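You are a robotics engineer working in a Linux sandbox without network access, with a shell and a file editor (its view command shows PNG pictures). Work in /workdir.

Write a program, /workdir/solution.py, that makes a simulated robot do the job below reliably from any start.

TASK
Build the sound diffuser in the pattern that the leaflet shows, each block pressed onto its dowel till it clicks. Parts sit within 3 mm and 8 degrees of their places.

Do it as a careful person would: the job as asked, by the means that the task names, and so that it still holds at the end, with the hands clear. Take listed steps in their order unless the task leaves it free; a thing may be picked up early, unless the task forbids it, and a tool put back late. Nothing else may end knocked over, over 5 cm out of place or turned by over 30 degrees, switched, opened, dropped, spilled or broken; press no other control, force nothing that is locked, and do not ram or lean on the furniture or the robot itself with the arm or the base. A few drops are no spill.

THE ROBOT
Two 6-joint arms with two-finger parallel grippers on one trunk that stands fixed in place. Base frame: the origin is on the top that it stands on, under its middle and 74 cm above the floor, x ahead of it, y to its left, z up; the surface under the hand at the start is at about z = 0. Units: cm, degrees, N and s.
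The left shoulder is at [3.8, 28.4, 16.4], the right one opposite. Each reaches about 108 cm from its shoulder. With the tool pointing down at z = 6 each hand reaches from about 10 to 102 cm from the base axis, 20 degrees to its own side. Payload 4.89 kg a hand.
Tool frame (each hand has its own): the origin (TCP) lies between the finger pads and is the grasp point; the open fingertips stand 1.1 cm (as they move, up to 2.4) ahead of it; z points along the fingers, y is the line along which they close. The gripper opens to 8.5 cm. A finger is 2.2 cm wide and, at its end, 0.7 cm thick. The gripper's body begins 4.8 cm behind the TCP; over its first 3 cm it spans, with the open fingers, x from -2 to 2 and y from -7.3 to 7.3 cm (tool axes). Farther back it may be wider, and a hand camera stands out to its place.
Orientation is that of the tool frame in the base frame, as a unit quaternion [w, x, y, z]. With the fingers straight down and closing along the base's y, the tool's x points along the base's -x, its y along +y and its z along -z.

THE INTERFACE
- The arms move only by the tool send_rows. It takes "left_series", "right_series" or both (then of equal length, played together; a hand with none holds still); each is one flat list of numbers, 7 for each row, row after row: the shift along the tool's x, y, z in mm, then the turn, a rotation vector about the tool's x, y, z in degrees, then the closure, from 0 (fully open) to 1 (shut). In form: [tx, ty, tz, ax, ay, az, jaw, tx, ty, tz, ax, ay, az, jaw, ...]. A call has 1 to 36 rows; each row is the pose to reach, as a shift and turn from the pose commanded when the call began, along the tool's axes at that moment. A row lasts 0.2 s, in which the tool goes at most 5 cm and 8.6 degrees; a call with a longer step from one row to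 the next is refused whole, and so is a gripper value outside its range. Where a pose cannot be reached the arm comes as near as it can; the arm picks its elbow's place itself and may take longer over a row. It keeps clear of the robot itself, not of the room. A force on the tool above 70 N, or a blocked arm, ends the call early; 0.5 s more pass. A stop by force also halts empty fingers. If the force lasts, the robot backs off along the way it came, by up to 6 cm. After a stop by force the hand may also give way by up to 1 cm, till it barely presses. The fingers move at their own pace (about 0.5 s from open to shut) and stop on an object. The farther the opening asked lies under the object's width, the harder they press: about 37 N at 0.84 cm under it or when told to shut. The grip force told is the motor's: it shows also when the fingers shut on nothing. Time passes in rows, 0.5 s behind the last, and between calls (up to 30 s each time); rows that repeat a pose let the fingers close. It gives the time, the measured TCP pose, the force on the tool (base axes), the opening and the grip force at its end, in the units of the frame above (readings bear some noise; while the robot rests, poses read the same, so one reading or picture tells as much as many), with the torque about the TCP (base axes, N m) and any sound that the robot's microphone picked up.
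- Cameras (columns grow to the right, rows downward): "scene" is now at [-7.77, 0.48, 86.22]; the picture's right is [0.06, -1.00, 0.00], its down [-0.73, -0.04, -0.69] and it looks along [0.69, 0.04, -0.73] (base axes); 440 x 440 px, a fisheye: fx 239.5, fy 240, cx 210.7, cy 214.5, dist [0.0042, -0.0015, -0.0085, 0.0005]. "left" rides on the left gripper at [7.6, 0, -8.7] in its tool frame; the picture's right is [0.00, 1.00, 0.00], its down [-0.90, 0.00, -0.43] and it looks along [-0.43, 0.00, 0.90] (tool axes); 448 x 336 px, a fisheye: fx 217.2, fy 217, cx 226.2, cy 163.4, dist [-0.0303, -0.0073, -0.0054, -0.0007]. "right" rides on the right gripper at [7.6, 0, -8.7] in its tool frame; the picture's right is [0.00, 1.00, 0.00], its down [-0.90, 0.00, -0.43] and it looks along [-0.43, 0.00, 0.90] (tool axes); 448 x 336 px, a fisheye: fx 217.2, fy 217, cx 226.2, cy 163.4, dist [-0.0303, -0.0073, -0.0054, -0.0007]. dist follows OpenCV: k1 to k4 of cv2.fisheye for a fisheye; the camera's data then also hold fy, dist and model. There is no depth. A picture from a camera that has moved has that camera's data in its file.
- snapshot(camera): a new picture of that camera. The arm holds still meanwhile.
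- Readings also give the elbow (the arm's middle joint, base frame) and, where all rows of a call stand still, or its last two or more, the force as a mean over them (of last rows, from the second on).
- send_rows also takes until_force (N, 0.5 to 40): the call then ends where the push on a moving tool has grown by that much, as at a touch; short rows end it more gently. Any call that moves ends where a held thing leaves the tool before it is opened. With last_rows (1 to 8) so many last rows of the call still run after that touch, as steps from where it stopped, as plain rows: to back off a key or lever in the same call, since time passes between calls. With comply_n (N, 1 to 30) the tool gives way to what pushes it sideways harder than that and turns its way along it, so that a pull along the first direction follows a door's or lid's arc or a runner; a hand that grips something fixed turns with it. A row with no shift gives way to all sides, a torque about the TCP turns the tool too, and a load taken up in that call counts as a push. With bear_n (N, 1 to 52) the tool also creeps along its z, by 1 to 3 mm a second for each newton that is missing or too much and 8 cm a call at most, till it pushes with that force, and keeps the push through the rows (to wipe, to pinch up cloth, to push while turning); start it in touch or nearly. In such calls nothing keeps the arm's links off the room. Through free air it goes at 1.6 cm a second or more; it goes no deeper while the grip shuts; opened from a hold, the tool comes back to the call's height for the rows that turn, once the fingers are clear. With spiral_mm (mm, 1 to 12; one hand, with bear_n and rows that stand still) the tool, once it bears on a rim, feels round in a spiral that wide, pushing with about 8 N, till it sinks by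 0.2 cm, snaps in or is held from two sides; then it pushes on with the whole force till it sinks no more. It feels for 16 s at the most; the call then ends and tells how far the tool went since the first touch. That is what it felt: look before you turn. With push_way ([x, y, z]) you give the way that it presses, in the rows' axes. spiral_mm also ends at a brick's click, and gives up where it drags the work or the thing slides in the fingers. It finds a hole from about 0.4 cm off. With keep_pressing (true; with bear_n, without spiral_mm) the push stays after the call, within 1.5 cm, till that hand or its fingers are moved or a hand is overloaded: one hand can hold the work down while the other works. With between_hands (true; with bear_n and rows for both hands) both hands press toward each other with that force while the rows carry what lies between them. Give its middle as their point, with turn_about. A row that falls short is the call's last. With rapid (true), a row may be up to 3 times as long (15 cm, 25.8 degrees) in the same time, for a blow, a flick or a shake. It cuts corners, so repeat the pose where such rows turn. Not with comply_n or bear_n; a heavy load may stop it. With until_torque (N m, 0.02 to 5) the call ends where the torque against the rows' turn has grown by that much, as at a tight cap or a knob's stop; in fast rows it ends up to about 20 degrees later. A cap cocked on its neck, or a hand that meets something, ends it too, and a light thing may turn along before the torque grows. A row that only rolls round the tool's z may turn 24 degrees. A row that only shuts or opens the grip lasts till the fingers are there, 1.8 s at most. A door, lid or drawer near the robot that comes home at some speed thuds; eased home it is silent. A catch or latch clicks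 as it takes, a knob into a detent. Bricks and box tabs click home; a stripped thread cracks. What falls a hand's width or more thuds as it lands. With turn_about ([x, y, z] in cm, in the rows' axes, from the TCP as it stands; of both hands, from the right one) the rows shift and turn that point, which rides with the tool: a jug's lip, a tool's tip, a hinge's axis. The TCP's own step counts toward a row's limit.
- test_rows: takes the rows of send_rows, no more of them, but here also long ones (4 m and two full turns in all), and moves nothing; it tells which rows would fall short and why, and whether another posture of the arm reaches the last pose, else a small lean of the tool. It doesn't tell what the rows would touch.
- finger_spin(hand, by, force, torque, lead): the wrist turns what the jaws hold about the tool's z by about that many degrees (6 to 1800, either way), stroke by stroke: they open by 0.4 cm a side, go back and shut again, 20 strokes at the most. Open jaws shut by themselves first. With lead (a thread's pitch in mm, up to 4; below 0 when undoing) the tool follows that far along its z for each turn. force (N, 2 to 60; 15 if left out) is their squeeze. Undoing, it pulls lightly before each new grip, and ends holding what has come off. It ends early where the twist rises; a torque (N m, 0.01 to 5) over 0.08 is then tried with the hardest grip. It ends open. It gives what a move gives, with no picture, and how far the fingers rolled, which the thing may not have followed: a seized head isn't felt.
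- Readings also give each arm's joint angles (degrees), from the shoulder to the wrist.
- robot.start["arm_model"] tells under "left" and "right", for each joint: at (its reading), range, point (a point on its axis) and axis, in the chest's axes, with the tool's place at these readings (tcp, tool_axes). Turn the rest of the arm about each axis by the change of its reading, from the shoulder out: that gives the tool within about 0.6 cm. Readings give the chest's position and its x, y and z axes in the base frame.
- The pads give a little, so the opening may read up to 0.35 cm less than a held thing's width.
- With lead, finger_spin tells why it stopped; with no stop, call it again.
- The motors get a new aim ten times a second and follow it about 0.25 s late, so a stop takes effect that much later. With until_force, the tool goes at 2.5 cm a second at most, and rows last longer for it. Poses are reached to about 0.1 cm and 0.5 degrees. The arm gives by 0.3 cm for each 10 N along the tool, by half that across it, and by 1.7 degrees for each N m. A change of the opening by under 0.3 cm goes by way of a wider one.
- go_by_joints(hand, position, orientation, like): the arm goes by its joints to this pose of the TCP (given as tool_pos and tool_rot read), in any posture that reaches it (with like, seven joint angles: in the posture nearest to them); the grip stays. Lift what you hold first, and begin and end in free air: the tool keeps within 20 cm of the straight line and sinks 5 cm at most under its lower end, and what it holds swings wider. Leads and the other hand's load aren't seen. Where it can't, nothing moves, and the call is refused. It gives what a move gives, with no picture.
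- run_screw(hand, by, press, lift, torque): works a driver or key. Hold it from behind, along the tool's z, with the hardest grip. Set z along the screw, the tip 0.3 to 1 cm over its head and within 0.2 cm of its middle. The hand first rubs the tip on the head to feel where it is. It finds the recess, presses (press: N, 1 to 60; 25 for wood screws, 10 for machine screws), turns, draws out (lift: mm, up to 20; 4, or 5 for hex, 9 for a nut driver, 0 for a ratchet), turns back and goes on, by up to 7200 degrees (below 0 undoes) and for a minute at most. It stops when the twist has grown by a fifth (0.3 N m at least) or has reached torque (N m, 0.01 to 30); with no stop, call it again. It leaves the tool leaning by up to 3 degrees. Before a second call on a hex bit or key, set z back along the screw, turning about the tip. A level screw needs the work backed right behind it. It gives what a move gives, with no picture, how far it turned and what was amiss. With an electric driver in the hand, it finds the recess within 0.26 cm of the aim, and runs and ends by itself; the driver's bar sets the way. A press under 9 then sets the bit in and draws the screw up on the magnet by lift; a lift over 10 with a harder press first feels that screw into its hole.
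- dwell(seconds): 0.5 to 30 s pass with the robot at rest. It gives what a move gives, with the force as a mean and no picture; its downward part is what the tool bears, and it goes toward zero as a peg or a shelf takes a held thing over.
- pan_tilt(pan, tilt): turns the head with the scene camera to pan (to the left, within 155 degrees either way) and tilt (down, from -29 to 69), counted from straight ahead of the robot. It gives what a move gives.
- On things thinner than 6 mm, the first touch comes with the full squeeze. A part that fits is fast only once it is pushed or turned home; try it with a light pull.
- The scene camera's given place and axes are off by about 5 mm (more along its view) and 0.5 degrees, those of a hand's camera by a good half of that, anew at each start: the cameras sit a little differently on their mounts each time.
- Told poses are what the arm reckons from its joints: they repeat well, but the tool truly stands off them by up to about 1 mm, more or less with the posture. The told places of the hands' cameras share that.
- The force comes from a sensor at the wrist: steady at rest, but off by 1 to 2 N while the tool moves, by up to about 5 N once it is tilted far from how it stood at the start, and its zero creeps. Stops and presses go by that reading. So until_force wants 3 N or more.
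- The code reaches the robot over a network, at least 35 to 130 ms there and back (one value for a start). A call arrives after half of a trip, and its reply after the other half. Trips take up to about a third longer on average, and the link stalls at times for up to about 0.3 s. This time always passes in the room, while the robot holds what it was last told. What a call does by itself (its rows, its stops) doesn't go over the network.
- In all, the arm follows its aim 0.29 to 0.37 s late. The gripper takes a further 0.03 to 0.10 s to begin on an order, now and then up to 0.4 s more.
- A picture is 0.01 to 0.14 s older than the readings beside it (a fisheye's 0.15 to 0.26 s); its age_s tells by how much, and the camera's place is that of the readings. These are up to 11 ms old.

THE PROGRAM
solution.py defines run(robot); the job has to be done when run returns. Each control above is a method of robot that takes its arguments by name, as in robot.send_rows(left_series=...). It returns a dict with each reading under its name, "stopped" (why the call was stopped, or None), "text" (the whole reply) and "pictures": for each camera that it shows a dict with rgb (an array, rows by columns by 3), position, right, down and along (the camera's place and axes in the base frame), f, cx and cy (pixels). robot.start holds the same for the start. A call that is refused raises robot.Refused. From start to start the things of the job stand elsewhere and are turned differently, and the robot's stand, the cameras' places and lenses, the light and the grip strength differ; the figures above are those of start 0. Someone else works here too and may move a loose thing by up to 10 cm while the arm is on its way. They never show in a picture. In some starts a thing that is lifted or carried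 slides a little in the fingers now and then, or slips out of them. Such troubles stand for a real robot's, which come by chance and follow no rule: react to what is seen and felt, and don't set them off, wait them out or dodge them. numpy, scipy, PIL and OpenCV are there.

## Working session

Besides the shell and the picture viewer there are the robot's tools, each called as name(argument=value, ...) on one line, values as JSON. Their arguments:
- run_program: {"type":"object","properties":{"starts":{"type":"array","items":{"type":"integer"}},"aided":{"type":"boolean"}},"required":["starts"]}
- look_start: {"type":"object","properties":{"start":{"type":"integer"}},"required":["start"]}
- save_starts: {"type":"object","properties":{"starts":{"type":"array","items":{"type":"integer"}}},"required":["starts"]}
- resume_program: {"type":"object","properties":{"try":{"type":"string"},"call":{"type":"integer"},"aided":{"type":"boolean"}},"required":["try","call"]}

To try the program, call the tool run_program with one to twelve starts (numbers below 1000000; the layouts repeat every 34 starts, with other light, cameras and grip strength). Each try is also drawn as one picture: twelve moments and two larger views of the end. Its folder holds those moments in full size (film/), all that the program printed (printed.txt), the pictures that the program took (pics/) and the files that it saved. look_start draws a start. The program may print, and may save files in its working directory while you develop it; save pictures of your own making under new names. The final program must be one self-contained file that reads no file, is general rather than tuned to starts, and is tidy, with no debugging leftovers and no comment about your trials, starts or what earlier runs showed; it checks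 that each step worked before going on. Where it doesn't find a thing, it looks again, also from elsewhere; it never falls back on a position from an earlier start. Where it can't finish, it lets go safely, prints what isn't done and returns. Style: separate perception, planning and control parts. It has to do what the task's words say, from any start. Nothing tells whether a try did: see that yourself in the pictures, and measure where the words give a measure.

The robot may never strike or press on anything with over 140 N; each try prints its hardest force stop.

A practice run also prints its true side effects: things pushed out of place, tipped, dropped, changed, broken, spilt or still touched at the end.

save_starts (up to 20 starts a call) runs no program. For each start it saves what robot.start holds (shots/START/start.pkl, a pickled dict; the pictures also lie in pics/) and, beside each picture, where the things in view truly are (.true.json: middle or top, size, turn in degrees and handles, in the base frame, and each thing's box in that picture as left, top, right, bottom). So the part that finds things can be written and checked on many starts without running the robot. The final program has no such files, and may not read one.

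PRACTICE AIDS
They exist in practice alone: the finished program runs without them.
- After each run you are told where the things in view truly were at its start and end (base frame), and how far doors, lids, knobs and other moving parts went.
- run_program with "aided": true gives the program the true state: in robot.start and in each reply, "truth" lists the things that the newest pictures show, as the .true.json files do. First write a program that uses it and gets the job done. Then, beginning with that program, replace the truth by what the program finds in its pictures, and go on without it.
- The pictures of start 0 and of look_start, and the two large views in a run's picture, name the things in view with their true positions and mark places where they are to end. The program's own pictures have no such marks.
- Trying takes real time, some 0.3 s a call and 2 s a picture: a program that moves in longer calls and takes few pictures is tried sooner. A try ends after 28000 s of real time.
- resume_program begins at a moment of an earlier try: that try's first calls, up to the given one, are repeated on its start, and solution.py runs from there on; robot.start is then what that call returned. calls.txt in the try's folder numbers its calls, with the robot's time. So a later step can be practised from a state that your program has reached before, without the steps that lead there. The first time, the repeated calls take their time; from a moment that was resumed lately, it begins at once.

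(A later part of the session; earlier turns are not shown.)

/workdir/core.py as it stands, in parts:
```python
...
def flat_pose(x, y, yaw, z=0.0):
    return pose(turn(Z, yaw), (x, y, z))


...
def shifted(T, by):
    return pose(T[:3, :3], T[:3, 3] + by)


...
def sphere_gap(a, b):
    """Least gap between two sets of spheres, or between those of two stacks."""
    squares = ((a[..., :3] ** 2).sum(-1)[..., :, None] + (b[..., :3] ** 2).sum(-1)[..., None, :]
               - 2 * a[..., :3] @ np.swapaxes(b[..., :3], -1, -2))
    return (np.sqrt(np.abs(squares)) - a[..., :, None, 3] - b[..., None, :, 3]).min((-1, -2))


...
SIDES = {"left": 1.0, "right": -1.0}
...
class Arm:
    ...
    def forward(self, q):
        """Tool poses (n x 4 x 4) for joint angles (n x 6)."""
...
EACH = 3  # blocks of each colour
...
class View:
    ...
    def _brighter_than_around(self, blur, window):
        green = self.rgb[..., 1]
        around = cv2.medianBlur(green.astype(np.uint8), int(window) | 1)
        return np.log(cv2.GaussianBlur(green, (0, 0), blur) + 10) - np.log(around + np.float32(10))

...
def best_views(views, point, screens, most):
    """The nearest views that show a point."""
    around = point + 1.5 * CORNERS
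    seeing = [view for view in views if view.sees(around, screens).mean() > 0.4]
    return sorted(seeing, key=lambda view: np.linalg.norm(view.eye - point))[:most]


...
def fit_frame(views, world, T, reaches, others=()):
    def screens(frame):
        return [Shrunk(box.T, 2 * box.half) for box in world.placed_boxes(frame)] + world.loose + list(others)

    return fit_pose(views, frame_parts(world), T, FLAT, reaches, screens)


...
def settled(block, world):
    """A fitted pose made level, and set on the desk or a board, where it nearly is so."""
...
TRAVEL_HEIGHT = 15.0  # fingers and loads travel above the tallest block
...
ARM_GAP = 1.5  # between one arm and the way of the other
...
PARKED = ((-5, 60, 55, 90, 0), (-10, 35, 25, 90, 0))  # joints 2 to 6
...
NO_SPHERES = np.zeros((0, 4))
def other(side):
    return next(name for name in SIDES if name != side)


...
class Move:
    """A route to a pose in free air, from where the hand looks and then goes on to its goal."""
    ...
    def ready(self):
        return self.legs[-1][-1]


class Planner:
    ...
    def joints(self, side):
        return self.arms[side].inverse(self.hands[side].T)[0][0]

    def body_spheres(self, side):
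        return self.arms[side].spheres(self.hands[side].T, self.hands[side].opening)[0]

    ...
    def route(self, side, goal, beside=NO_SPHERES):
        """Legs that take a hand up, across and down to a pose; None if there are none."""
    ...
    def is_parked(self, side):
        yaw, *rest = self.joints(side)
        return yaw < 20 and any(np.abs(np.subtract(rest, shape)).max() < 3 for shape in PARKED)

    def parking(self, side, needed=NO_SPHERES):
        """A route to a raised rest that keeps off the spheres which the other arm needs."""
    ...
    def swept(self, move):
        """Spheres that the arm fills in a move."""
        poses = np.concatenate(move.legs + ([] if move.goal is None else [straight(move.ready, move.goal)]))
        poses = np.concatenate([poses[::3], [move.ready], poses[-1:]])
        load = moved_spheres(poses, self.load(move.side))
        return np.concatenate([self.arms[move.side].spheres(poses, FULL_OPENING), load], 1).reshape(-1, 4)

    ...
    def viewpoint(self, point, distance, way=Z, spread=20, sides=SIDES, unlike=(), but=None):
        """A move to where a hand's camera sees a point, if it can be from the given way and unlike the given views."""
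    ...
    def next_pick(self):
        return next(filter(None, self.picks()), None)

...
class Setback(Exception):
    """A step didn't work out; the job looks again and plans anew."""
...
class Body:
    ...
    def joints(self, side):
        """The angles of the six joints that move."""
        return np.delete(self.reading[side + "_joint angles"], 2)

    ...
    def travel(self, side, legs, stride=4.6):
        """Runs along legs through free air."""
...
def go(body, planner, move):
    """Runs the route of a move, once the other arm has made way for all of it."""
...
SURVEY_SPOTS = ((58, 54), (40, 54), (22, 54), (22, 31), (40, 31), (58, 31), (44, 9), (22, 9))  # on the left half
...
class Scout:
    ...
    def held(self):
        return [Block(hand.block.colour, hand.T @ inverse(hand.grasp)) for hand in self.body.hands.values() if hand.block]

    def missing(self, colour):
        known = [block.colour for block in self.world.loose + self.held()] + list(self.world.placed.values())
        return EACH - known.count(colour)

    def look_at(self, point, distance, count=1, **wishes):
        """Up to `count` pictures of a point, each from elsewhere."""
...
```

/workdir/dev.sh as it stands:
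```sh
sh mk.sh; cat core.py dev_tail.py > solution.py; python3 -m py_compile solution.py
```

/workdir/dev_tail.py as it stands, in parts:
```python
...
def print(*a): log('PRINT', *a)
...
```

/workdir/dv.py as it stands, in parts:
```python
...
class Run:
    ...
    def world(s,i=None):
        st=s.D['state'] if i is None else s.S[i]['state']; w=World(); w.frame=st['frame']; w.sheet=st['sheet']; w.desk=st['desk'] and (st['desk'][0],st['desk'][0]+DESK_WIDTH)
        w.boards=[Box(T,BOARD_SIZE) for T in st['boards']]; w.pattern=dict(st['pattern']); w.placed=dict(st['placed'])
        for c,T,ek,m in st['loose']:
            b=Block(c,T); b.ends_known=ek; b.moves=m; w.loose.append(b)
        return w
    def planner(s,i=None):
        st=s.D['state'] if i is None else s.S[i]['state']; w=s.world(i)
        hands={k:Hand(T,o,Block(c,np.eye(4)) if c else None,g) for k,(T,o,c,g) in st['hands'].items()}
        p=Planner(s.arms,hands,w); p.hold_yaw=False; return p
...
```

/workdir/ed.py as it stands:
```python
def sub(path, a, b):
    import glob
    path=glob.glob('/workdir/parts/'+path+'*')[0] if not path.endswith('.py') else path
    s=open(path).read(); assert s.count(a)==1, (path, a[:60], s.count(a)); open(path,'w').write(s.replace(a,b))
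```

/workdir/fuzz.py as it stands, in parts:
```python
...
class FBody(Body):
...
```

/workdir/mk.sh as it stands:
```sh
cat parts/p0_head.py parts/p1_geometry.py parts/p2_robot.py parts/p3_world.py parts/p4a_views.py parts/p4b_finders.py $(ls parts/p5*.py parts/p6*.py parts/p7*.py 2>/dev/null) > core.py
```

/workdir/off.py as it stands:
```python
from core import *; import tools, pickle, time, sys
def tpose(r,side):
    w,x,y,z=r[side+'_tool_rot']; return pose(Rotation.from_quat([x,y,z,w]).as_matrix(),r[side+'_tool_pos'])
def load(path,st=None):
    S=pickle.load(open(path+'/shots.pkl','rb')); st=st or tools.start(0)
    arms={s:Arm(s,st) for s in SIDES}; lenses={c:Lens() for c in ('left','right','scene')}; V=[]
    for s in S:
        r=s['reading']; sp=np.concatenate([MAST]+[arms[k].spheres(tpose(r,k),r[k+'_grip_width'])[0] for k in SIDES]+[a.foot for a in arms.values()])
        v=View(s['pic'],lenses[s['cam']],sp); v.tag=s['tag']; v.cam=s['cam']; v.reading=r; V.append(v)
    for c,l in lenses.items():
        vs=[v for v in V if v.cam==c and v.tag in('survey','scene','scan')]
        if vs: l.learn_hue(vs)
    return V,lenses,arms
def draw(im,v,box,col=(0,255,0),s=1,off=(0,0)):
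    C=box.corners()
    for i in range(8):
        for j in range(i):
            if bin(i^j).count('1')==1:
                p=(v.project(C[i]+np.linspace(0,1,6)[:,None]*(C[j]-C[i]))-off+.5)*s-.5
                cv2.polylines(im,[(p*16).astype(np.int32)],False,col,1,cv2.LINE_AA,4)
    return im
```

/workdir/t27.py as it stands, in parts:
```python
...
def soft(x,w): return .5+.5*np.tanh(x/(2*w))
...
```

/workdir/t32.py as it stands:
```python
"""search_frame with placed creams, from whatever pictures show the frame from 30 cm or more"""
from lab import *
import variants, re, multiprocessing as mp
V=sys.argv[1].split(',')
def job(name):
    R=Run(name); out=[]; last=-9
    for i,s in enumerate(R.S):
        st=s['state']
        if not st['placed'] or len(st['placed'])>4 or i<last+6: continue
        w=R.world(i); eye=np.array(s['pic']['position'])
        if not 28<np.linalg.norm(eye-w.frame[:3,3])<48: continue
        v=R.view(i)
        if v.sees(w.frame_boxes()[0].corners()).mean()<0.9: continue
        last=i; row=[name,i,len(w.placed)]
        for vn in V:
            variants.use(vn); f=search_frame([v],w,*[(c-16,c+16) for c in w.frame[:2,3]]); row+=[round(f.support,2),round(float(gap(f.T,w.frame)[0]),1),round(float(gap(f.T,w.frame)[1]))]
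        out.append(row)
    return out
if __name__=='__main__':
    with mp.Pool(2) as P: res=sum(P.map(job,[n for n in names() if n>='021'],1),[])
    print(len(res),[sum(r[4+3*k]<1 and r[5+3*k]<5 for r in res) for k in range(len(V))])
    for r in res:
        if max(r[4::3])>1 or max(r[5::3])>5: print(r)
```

```bash
cd /workdir; ./tl 033_start131 455 870 'zzzz' 220 | head -30; cat parts/p6_control.py
```

```text
[463 p64] hole blue 1 0.047 t 0
[463 p64] tracked blue[17.98 27.14 5.1] t0 s0.99 True 8
[463 p64] pick (right, blue[17.98 27.14 5.1] t0 s0.99, 7.4, tilt, 0, pitch, 0) 0.3s
[476 p64] send r p [18.0, 27.15, 19.56] F [0.6, 0.1, -0.1] w 0.0 7 (right hand): the held thing left the tool; the commanded pose is now the measured one None
[476 p64] PRINT Trying again: the right hand didnt arrive: stopped in row 7 (right hand): the held thing left the tool; the commanded pose is now the measured one
[476 p64] PRINT The blue block has slipped out of the right hand.
[528 p64] look_at [17.99 27.14 3.] 36 0 of 3
[528 p64] add [17.99 27.14 3.] {blue: 1}
[558 p64] look_at [58. 54. 0.] 46 0 of 1
[587 p64] look_at [58. 54. 0.] 46 0 of 1
[610 p64] look_at [40. 54. 0.] 46 0 of 1
[632 p64] look_at [40. 54. 0.] 46 0 of 1
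[654 p64] look_at [22. 54. 0.] 46 0 of 1
[676 p64] look_at [22. 54. 0.] 46 0 of 1
[697 p64] look_at [22. 31. 0.] 46 0 of 1
[719 p64] look_at [22. 31. 0.] 46 0 of 1
[739 p64] look_at [40. 31. 0.] 46 0 of 1
[761 p64] look_at [40. 31. 0.] 46 0 of 1
[782 p64] look_at [58. 31. 0.] 46 0 of 1
[802 p64] look_at [58. 31. 0.] 46 0 of 1
[822 p64] look_at [44. 9. 0.] 46 0 of 1
[861 p74] frame (([0.23, 0.04]), -0.19) 0.93
[861 p74] add None {}
[861 p74] pick (right, blue[33.69 40.1 5.1] t0 s0.97, 7.4, tilt, 0, pitch, 0) 0.2s
[867 p75] hole blue 1 0.049 t 0
[867 p75] tracked blue[33.72 40.06 5.1] t0 s0.97 True 8
[867 p75] pick (right, blue[33.72 40.06 5.1] t0 s0.97, 7.4, tilt, 0, pitch, 0) 0.2s
# ======================================================================================
# Control
# ======================================================================================
class Setback(Exception):
    """A step didn't work out; the job looks again and plans anew."""


class Stuck(Exception):
    """The job can't go on."""


def paced(start, leg, stride):
    """One pose for each row along a leg: at most `stride` cm or its like in degrees, and eased at both ends."""
    path = [start, *leg]
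    lengths = np.cumsum([0] + [max(d, a / 1.65, 1e-6) for d, a in map(gap, path, path[1:])])
    if lengths[-1] < 1e-3:
        return []
    pace = np.ones(int(np.ceil(lengths[-1] / stride)) + 1)
    pace[[0, -1]] = 0.5
    marks = np.cumsum(pace) / pace.sum() * lengths[-1]
    after = np.minimum(np.searchsorted(lengths, marks), len(path) - 1)
    return [blend(path[i - 1], path[i], (mark - lengths[i - 1]) / (lengths[i] - lengths[i - 1])) for mark, i in zip(marks, after)]


class Body:
    """Moves the arms and takes the pictures."""

    def __init__(self, robot):
        self.robot, self.reading = robot, robot.start
        self.arms = {side: Arm(side, robot.start) for side in SIDES}
        self.hands = {side: Hand(self.measured(side)) for side in SIDES}
        self.lenses = {camera: Lens() for camera in (*SIDES, "scene")}
        self.jaws = dict.fromkeys(SIDES, 0.0)
        self.clicked = False

    def measured(self, side):
        w, x, y, z = self.reading[side + "_tool_rot"]
        return pose(Rotation.from_quat([x, y, z, w]).as_matrix(), self.reading[side + "_tool_pos"])

    def joints(self, side):
        """The angles of the six joints that move."""
        return np.delete(self.reading[side + "_joint angles"], 2)

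    def width(self, side):
        return self.reading[side + "_grip_width"]

    def holds_block(self, side):
        return self.jaws[side] == 1 and abs(self.width(side) - WIDTH) < 0.4

    def send(self, side, poses, **options):
        """One call of rows; tells whether it ran to its end."""
        hand = self.hands[side]
        rows = []
        for T in poses:
            step = inverse(hand.T) @ T
            rows += [*(10 * step[:3, 3]), *rotvec(step[:3, :3]), self.jaws[side]]
        try:
            self.reading = self.robot.send_rows(**{side + "_series": [float(value) for value in rows]}, **options)
        except self.robot.Refused as refusal:
            raise Setback(f"a move was refused: {refusal}")
        self.clicked |= "snap" in str(self.reading.get("heard"))
        stopped = self.reading["stopped"]
        hand.T = self.measured(side) if stopped or "bear_n" in options else poses[-1]
        return not stopped

    def follow(self, side, legs, stride=4.6, **options):
        """Runs along legs of poses; tells whether the hand got to their end."""
        poses = [self.hands[side].T]
        for leg in legs:
            poses += paced(poses[-1], leg, stride)
        poses = poses[1:] + poses[-1:]
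        while poses:
            count = 1
            while count < min(36, len(poses)) and gap(self.hands[side].T, poses[count])[1] < 100:
                count += 1
            if not self.send(side, poses[:count], **options):
                return False
            poses = poses[count:]
        return True

    def travel(self, side, legs, stride=4.6):
        """Runs along legs through free air."""
        arrived = self.follow(side, legs, stride)
        hand = self.hands[side]
        distance, angle = gap(self.measured(side), hand.T)
        if distance > 0.15 or angle > 0.8:
            hand.T = self.measured(side)
        if not arrived or distance > 1.5 or angle > 5:
            raise Setback(f"the {side} hand didn't arrive: {self.reading['stopped']}")

    def set_joints(self, side, q):
        """Goes by the joints to these angles."""
        T = self.arms[side].forward(np.array([q]))[0]
        try:
            self.reading = self.robot.go_by_joints(hand=side, position=T[:3, 3].tolist(), like=np.insert(q, 2, 0).tolist(),
                                                   orientation=np.roll(Rotation.from_matrix(T[:3, :3]).as_quat(), 1).tolist())
        except self.robot.Refused as refusal:
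            raise Setback(f"a move was refused: {refusal}")
        self.hands[side].T = self.measured(side)
        if np.abs(self.joints(side) - q).max() > 20:
            raise Setback(f"the {side} arm didn't take its posture")

    def feel(self, side, poses, force, stride=0.5):
        """Runs slowly along poses; tells whether the hand met that force on the way."""
        return not self.follow(side, [poses], stride, until_force=force)

    def bear_down(self, side, poses, force, **options):
        down = [float(value) for value in -Z @ self.hands[side].T[:3, :3]]
        self.send(side, poses, bear_n=force, push_way=down, **options)

    def search_hole(self, side):
        """Feels round for the dowel with the held block, and presses it on."""
        self.bear_down(side, [self.hands[side].T] * 5, 12, spiral_mm=4)

    def wipe(self, side, slide):
        """Slides the hand on the level, with a light push down."""
        T = self.hands[side].T
        self.bear_down(side, [T] * 4 + paced(T, [shifted(T, slide)], 0.55), 6)

    def relax(self, side):
        """Takes the push off the hand, which stays where it is."""
        self.send(side, [self.measured(side)] * 2)

    def grip(self, side, opening):
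        self.jaws[side] = 1 - opening / FULL_OPENING
        self.send(side, [self.hands[side].T])
        self.hands[side].opening = WIDTH if self.holds_block(side) else max(opening, self.width(side))

    def turn_head(self, pan, tilt_down):
        self.reading = self.robot.pan_tilt(pan=pan, tilt=tilt_down)

    def view(self, camera, picture):
        spheres = [MAST, BRACKET_SPHERES]
        for side, arm in self.arms.items():
            spheres += [arm.foot, arm.spheres(self.measured(side), self.width(side), bulk=(1, 0, 0, 0))[0]]
        return View(picture, self.lenses[camera], np.concatenate(spheres))

    def look(self, camera):
        return self.view(camera, self.robot.snapshot(camera=camera)["pictures"][camera])


def go(body, planner, move):
    """Runs the route of a move, once the other arm has made way for all of it."""
    idle, needed = other(move.side), planner.swept(move)
    in_the_way = sphere_gap(planner.body_spheres(idle), needed) < ARM_GAP
    if in_the_way or not planner.is_parked(idle):
        legs = planner.parking(idle, needed)
        if legs:
            body.travel(idle, legs)
    try:
        if sphere_gap(planner.body_spheres(idle), needed) < ARM_GAP:
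            body.travel(move.side, planner.parking(move.side) or [])
            raise Setback(f"the {idle} arm can't make way")
        body.travel(move.side, move.legs)
    except Setback:
        planner.failures.append((move.side, move.ready if move.goal is None else move.goal))
        raise
```

```bash
cd /workdir; cat > t33.py <<'E'
from dv import *
R=Run('033_start131'); p=R.planner(63); w=p.world
mv=p.next_pick(); print(mv.side,mv.goal[:3,3]); w.loose.remove(mv.block)
p.hands['right'].T=shifted(mv.goal,(20-mv.goal[2,3])*Z)
for s in SIDES: print(s,p.hands[s].T[:3,3],p.joints(s),p.is_parked(s))
t=time.time(); print('park right',p.parking('right') is not None,time.time()-t)
t=time.time(); m=p.viewpoint(np.array([18,27,3.]),36); print(m and (m.side,m.ready[:3,3]),time.time()-t)
t=time.time(); need=p.swept(m); print('park for',p.parking(other(m.side),need) is not None,time.time()-t)
l=p.parking('left'); print('left park',l[-1][-1][:3,3]); p.hands['left'].T=l[-1][-1]; print(p.joints('left'))
t=time.time(); print('park right',p.parking('right') is not None,time.time()-t)
print(sphere_gap(p.body_spheres('left'),p.body_spheres('right')))
for yaw in (-75,-45,-15,15,30,45,60):
  for sh in PARKED:
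    T=p.arms['right'].forward(np.array([(yaw,*sh)]))[0]
    print(yaw,sh,p.route('right',T) is not None,p.route('right',T,beside=p.body_spheres('left')) is not None)
E
python3 t33.py
```

```text
right [17.97 27.23  8.54]
left [13.59  2.04 57.02] [60.   -5.01 60.   54.99 90.    0.  ] False
right [17.97 27.23 20.  ] [ 69.2   29.43  74.17 103.6   90.    59.34] False
park right True 0.04724860191345215
('left', array([21.6 , 23.4 , 28.63])) 0.07941102981567383
park for True 0.030752897262573242
left park [32.56 11.18 57.02]
[30. -5. 60. 55. 90.  0.]
park right True 3.5446226596832275
2.171844978111089
-75 (-5, 60, 55, 90, 0) False False
-75 (-10, 35, 25, 90, 0) False False
-45 (-5, 60, 55, 90, 0) False False
-45 (-10, 35, 25, 90, 0) False False
-15 (-5, 60, 55, 90, 0) True False
-15 (-10, 35, 25, 90, 0) True False
15 (-5, 60, 55, 90, 0) True False
15 (-10, 35, 25, 90, 0) True False
30 (-5, 60, 55, 90, 0) True False
30 (-10, 35, 25, 90, 0) True False
45 (-5, 60, 55, 90, 0) True False
45 (-10, 35, 25, 90, 0) True False
60 (-5, 60, 55, 90, 0) True True
60 (-10, 35, 25, 90, 0) True True
```

```bash
cd /workdir; cat fuzz.py; cat fz1.py
```

```text
"""Planner-only simulation of the job on surveyed worlds, with random moves and drops."""
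import os; os.environ['OMP_NUM_THREADS']='1'; os.environ['OPENBLAS_NUM_THREADS']='1'
from dv import *
import core, collections, traceback
class FBody(Body):
    def __init__(s, arms, hands):
        s.arms, s.hands, s.jaws, s.clicked, s.reading = arms, hands, dict.fromkeys(SIDES, 0.0), False, {'stopped': None}
    def measured(s, side): return s.hands[side].T
    def width(s, side): return s.hands[side].opening
    def send(s, side, poses, **o): s.hands[side].T = poses[-1]; return True
    def follow(s, side, legs, stride=4.6, **o): s.hands[side].T = legs[-1][-1]; return True
    def holds_block(s, side): return s.jaws[side] == 1
    def look(s, c): return None
    def wipe(s, side, d): s.hands[side].T = shifted(s.hands[side].T, d)
    def feel(s, side, poses, force, stride=0.5):
        if force == 4: s.hands[side].T = shifted(poses[-1], 1.6 * Z); return True
        if force == 12: s.hands[side].T = shifted(poses[-1], 0.7 * Z); s.clicked = True; return True
        s.hands[side].T = poses[-1]; return False
class FScout(Scout):
    def survey(s): pass
    def find_blocks(s): pass
    def review(s, *a): pass
    def track_held(s, *a): pass
    def track_block(s, b, v):
        if not b.ends_known and b.turns_left() == 1 and s.rng.random() < 0.5: b.turn_ends()
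        b.ends_known = True
    def seek_hole(s, b): b.ends_sought = True; s.track_block(b, None)
core.track_frame = lambda v, w, o=(): w.frame
def place(w, p, b, rng, near, radius, lying):
    others = [x for x in w.loose if x is not b] + w.frame_boxes() + w.placed_boxes() + w.leaflet_boxes()
    for _ in range(300):
        c = near[:2] + radius * rng.uniform(0.2, 1) * compass(360)[rng.integers(360)][:2]
        R = turn(Z, rng.uniform(0, 360)) @ (b.T[:3, :3] if lying is None else lying)
        if np.abs(R[2]).max() < 0.99: R = turn(Z, rng.uniform(0, 360))
        e = np.abs(R) @ b.half; T = pose(R, (*c, e[2])); pts = apply(T, block_outline(b.colour, 1.1).points)
        on = [(Box(x.T, (*BOARD_SIZE[:2], 99)).distance(pts) < 0) for x in w.boards]
        if any(0 < o.mean() < 0.7 for o in on): continue
        if any(o.any() for o in on): T[2, 3] += 1.1; pts = pts + 1.1 * Z
        if not (12 < c[0] < 64 and w.desk[0] + 5 < c[1] < w.desk[1] - 9): continue
        if min(x.distance(pts).min() for x in others) < 0.3: continue
        if sphere_gap(np.column_stack([pts, 0 * pts[:, 0]]), np.concatenate([p.fixtures()] + [p.body_spheres(k) for k in SIDES])) < 1: continue
        if any(Box(T, 2 * b.half).distance(a.shoulder_ball(p.joints(k)[:1]))[0] < 8.7 for k, a in p.arms.items()): continue
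        b.T = T; return
def first_index(R): return next(i for i, s in enumerate(R.S) if s['state']['pattern'])
def simulate(R, seed, verbose=False):
    rng = np.random.default_rng(seed); i = first_index(R); p = R.planner(i); w = p.world
    B = Builder.__new__(Builder); B.world, B.planner, B.body = w, p, FBody(p.arms, p.hands)
    B.scout = FScout(B.body, p, w); B.scout.rng = rng; B.misses = B.fresh_looks = 0
    n = collections.Counter(); take = B.take; msgs = []
    def _take(m):
        n['take'] += 1
        if verbose: print('take', m.side, m.block.colour, m.block.centre, m.block.turns_left(), round(tilt(m.goal)))
        take(m)
        if seed and rng.random() < 0.12:
            h = p.hands[m.side]; b, h.block = h.block, None; B.body.grip(m.side, 8.5); h.T = shifted(h.T, max(0, 20 - h.T[2, 3]) * Z)
            place(w, p, b, rng, b.centre + rng.random() * (w.frame[:3, 3] - b.centre), 12, RESTING[rng.choice(4, p=(.15, .35, .35, .15))]); w.loose.append(b); b.moves = 0; n['drop'] += 1
        if n['take'] > 50: raise Stuck('loop')
    B.take = _take; drag = B.drag
    def _drag(m):
        n['take'] += 1; T = shifted(m.block.T, m.slide)
        if verbose: print('DRAG', m.side, m.block.colour, m.block.centre, m.slide, round(tilt(m.goal)))
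        drag(m); m.block.T = T; msgs.append('drag')
    B.drag = _drag
    for c in COLOURS:
        for b in [b for b in w.loose if b.colour == c][3:]: w.loose.remove(b)
    if seed:
        for k in rng.choice(len(w.loose), 3, replace=False): place(w, p, w.loose[k], rng, w.loose[k].centre, 10, None)
    core.print = lambda *a: msgs.append(' '.join(map(str, a))) or (verbose and print(*a))
    t = time.process_time(); why = ''
    try: B.build()
    except Stuck as e: why = str(e) + ' ' + '; '.join(f"{b.colour}{b.centre.round()}t{b.turns_left()}" for b in w.loose if b.colour == w.due())
    return B, f"placed {len(w.placed)} takes {n['take']} drops {n['drop']} setbacks {len(msgs)} cpu {time.process_time() - t:.0f} {why}"
def worlds():
    best = {}
    for d in sorted(glob.glob('runs/*/dev.pkl')): best[int(d.split('start')[1].split('/')[0]) % 34] = d.split('/')[1]
    return best
def job(a):
    name, seeds = a; R = Run(name); out = []
    for s in seeds:
        try: out.append((name, s, simulate(R, s)[1]))
        except Exception: out.append((name, s, 'CRASH ' + traceback.format_exc()[-300:]))
    return out
if __name__ == '__main__':
    import multiprocessing as mp
    seeds = range(int(sys.argv[1]), int(sys.argv[2])); W = worlds()
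    names = [W[int(k)] for k in sys.argv[3:]] or [W[k] for k in sorted(W)]
    tot = []
    with mp.Pool(2) as P:
        for out in P.imap(job, [(n, seeds) for n in names]):
            for name, s, r in out:
                f = r.split(); tot.append(f)
                if f[0] == 'CRASH' or f[1] != '12' or int(f[3]) - 2 * int(f[5]) > 20 or int(f[7]) > 3: print(name, s, r, flush=True)
    ok = [f for f in tot if f[1] == '12']; print(len(ok), 'of', len(tot), 'mean takes', np.mean([int(f[3]) for f in ok]).round(1), 'cpu', np.mean([int(f[9]) for f in ok]).round())
from fuzz import *
import bind, why
R=Run(sys.argv[1]); v=len(sys.argv)>3
B,r=simulate(R,int(sys.argv[2]),v); p=B.planner; print(r); print(p.world.desk,p.world.frame[:2,3],p.world.sheet[:2,3],[p.free_yaws(s) for s in SIDES],[p.joints(s).round().tolist() for s in SIDES])
print([(b.colour,b.centre.round().tolist(),b.turns_left(),b.moves) for b in p.world.loose])
for b in p.world.loose:
    if b.colour==p.world.due(): print(b.colour,b.centre,b.T[:3,2]); why.why(p,b,'shift'); bind.report(p,b,6)
pickle.dump((p.world,p.hands),open('fz.pkl','wb'))
```

```bash
cd /workdir; cat > t33.py <<'E'
from fuzz import *
R=Run('033_start131'); p=R.planner(63); w=p.world
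mv=p.next_pick(); w.loose.remove(mv.block)
body=FBody(p.arms,p.hands)
body.travel('right',mv.legs); 
lift=p.lift('right',mv.goal,mv.block); print(lift[-1][:3,3])
p.hands['right'].T=shifted(mv.goal,(20-mv.goal[2,3])*Z)
def show(): print([ (s,p.joints(s).round().tolist()) for s in SIDES])
for pt,d in (((18,27,3),36),((58,54,0),46),((40,54,0),46)):
  for k in range(3):
    t=time.time(); m=p.viewpoint(np.array(pt,float),d); show()
    try: go(body,p,m); print('ok',m.side,time.time()-t); break
    except Setback as e: print(e,m.side,time.time()-t)
print([ (s,np.delete(R.S[63]['reading'][s+'_joint angles'],2)) for s in SIDES])
print([ (s,np.delete(R.S[64]['reading'][s+'_joint angles'],2)) for s in SIDES], R.S[64]['cam'])
E
python3 t33.py
```

```text
[17.97 27.23 19.54]
[('left', [60.0, -5.0, 60.0, 55.0, 90.0, 0.0]), ('right', [69.0, 29.0, 74.0, 104.0, 90.0, 59.0])]
ok left 0.11893630027770996
[('left', [23.0, -30.0, 118.0, 74.0, 96.0, -21.0]), ('right', [-15.0, -5.0, 60.0, 55.0, 90.0, 0.0])]
ok left 0.05900740623474121
[('left', [-17.0, 13.0, 73.0, 79.0, 103.0, -61.0]), ('right', [-15.0, -5.0, 60.0, 55.0, 90.0, 0.0])]
ok left 0.06163311004638672
[('left', array([60.4, -4.9, 60. , 55.1, 90.3,  0.6])), ('right', array([ 69.1,  31.2,  78.3, 109.6,  89.7,  59.3]))]
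[('left', array([60. , -5.1, 60.2, 55.1, 89.9,  0.2])), ('right', array([30.6, 16.8, 69.5, 82.7, 75.3, 75.3]))] right
```

```bash
cd /workdir; python3 - <<'E'
from ed import sub
sub('p6','''def go(body, planner, move):
    """Runs the route of a move, once the other arm has made way for all of it."""
    idle, needed = other(move.side), planner.swept(move)
    in_the_way = sphere_gap(planner.body_spheres(idle), needed) < ARM_GAP
    if in_the_way or not planner.is_parked(idle):
        legs = planner.parking(idle, needed)
        if legs:
            body.travel(idle, legs)
    try:
        if sphere_gap(planner.body_spheres(idle), needed) < ARM_GAP:
            body.travel(move.side, planner.parking(move.side) or [])
            raise Setback(f"the {idle} arm can't make way")
''','''def make_way(body, planner, move):
    """Parks the other arm where it leaves room for all of a move; tells whether it does so then."""
    idle, needed = other(move.side), planner.swept(move)
    in_the_way = sphere_gap(planner.body_spheres(idle), needed) < ARM_GAP
    if in_the_way or not planner.is_parked(idle):
        legs = planner.parking(idle, needed)
        if legs:
            body.travel(idle, legs)
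    return sphere_gap(planner.body_spheres(idle), needed) >= ARM_GAP


def untangle(body, planner, side):
    """Parks an arm that the other one may have boxed in, and then that one."""
    legs = planner.parking(side, alone=True)
    if legs and make_way(body, planner, Move(side, legs)):
        body.travel(side, legs)
    body.travel(other(side), planner.parking(other(side)) or [])


def go(body, planner, move):
    """Runs the route of a move, once the other arm has made way."""
    is_free = make_way(body, planner, move)
    try:
        if not is_free:
            untangle(body, planner, other(move.side))
            raise Setback(f"the {other(move.side)} arm can't make way")
''')
sub('p5','''    def parking(self, side, needed=NO_SPHERES):
        """A route to a raised rest that keeps off the spheres which the other arm needs."""
''','''    def parking(self, side, needed=NO_SPHERES, alone=False):
        """A route to a raised rest that keeps off the spheres which the other arm needs; or as if there were no other arm."""
''')
sub('p5','''                legs = self.route(side, T, beside=self.body_spheres(other(side)))
                if legs:
                    return legs
        return None

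    def swept''','''                legs = self.route(side, T, beside=NO_SPHERES if alone else self.body_spheres(other(side)))
                if legs:
                    return legs
        return None

    def swept''')
E
sed -i "s/^body.travel('right',mv.legs); /go(body,p,mv)/" t33.py; echo OLD; python3 t33.py; ./mk.sh; echo NEW; python3 t33.py
```

```text
OLD
[17.97 27.23 19.54]
[('left', [45.0, -5.0, 60.0, 55.0, 90.0, 0.0]), ('right', [69.0, 29.0, 74.0, 104.0, 90.0, 59.0])]
the right arm can't make way left 7.800480127334595
[('left', [30.0, -5.0, 60.0, 55.0, 90.0, 0.0]), ('right', [69.0, 29.0, 74.0, 104.0, 90.0, 59.0])]
ok left 3.835890293121338
[('left', [4.0, -35.0, 120.0, 70.0, 89.0, 4.0]), ('right', [60.0, -5.0, 60.0, 55.0, 90.0, 0.0])]
ok left 0.09179806709289551
[('left', [-38.0, 9.0, 78.0, 77.0, 78.0, 51.0]), ('right', [-15.0, -5.0, 60.0, 55.0, 90.0, 0.0])]
ok left 0.06628608703613281
[('left', array([60.4, -4.9, 60. , 55.1, 90.3,  0.6])), ('right', array([ 69.1,  31.2,  78.3, 109.6,  89.7,  59.3]))]
[('left', array([60. , -5.1, 60.2, 55.1, 89.9,  0.2])), ('right', array([30.6, 16.8, 69.5, 82.7, 75.3, 75.3]))] right
NEW
[17.97 27.23 19.54]
[('left', [45.0, -5.0, 60.0, 55.0, 90.0, 0.0]), ('right', [69.0, 29.0, 74.0, 104.0, 90.0, 59.0])]
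the right arm can't make way left 6.595669507980347
[('left', [-15.0, -5.0, 60.0, 55.0, 90.0, 0.0]), ('right', [-15.0, -5.0, 60.0, 55.0, 90.0, 0.0])]
ok left 0.07575440406799316
[('left', [4.0, -35.0, 120.0, 70.0, 89.0, 4.0]), ('right', [-15.0, -5.0, 60.0, 55.0, 90.0, 0.0])]
ok left 0.060968875885009766
[('left', [-38.0, 9.0, 78.0, 77.0, 78.0, 51.0]), ('right', [-15.0, -5.0, 60.0, 55.0, 90.0, 0.0])]
ok left 0.06230497360229492
[('left', array([60.4, -4.9, 60. , 55.1, 90.3,  0.6])), ('right', array([ 69.1,  31.2,  78.3, 109.6,  89.7,  59.3]))]
[('left', array([60. , -5.1, 60.2, 55.1, 89.9,  0.2])), ('right', array([30.6, 16.8, 69.5, 82.7, 75.3, 75.3]))] right
```

```bash
cd /workdir; python3 - <<'E'
from ed import sub
sub('p4a','''soft(u - 0.35 * v + 0.08 * l - 0.025, 0.012) * soft(0.19 - np.abs(v + 0.04), 0.025) * soft(l + 0.6, 0.1),''',
 '''soft(u - 0.36 * v - 0.012 * l - 0.013, 0.008) * soft(0.19 - np.abs(v + 0.04), 0.025) * soft(l + 0.9, 0.1),''')
sub('p4a','''(0.45 + 0.55 * soft(self._brighter_than_around(1.2, window) - 0.08, 0.02))''','''(0.25 + 0.75 * soft(self._brighter_than_around(1.2, window) - 0.14, 0.03))''')
sub('p4b','''    T = flat_pose(*max(found)[1:])
    near = best_views(views, T[:3, 3] + 3 * Z, [], 8)
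    fit = fit_frame(near, world, T, (0.6, 0.5, 0.4, 0.3))
''','''    best = max(found)
    reverse = [max(trial for trial in found if 90 < abs(trial[3] - best[3]) < 270)] if world.placed else []
    poses = [flat_pose(*trial[1:]) for trial in (best, *reverse)]
    fit = max((fit_frame(best_views(views, T[:3, 3] + 3 * Z, [], 8), world, T, (0.6, 0.5, 0.4, 0.3)) for T in poses),
              key=lambda fit: fit.support)
''')
sub('p3','''        self.ends_known = self.ends_sought = self.examined = False
''','''        self.ends_known = self.ends_sought = self.examined = False
        self.unproven = False  # doubtful, and out of reach of a closer look: kept clear of, but not counted
''')
sub('p7','''        known = [block.colour for block in self.world.loose + self.held()] + list(self.world.placed.values())
        return EACH - known.count(colour)''','''        known = [block.colour for block in self.world.loose + self.held() if not block.unproven]
        return EACH - known.count(colour) - list(self.world.placed.values()).count(colour)''')
sub('p7','''            if not block.examined and (block.support < 0.65 or self.missing(block.colour) < 0):
                block.examined = True
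                views = self.look_at(block.centre, 26, 2, but=block)
''','''            if not block.examined and (block.support < SURE_SUPPORT or self.missing(block.colour) < 0):
                views = self.look_at(block.centre, 26, 2, but=block)
                block.examined, block.unproven = True, block.support < SURE_SUPPORT
''')
sub('p7','''            if self.missing(block.colour) < 0:
                world.loose.remove(block)
''','''            if self.missing(block.colour) < 0 and not block.unproven:
                world.loose.remove(block)
''')
sub('p7','''            block.T, block.ends_known = settled(block, world), block.ends_known and same_axis
''','''            block.T, block.ends_known, block.unproven = settled(block, world), block.ends_known and same_axis, False
''')
sub('p7','''HOLE_CONTRAST = 0.2
''','''HOLE_CONTRAST = 0.2
SURE_SUPPORT = 0.65
''')
sub('p7','''        return [view for side, sign in SIDES.items() for x, y in SURVEY_SPOTS
                for view in self.look_at((x, sign * y, 0), distance, sides=[side]) or self.look_at((x, sign * y, 0), distance)]
''','''        views = []
        for (side, sign), (x, y) in itertools.product(SIDES.items(), SURVEY_SPOTS):
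            views += (self.look_at((x, sign * y, 0), distance, sides=[side]) or self.look_at((x, sign * y, 0), distance)
                      or self.look_at((x, sign * y, TRAVEL_HEIGHT), distance - TRAVEL_HEIGHT))
        return views
''')
E
./mk.sh; ./dev.sh; sed -i 's/^def use.*/def use(name): core.View.looks=old if name=="cur" else make(globals()[name])/' variants.py; python3 t32.py cur,g5
```

```text
37 [34, 34]
['023_start66', 41, 3, 0.0, 3.3, 134, 0.0, 3.3, 134]
['028_start92', 54, 4, 0.43, 4.8, 178, 0.43, 4.8, 178]
['033_start133', 64, 2, 0.0, 4.6, 179, 0.0, 4.6, 179]
```

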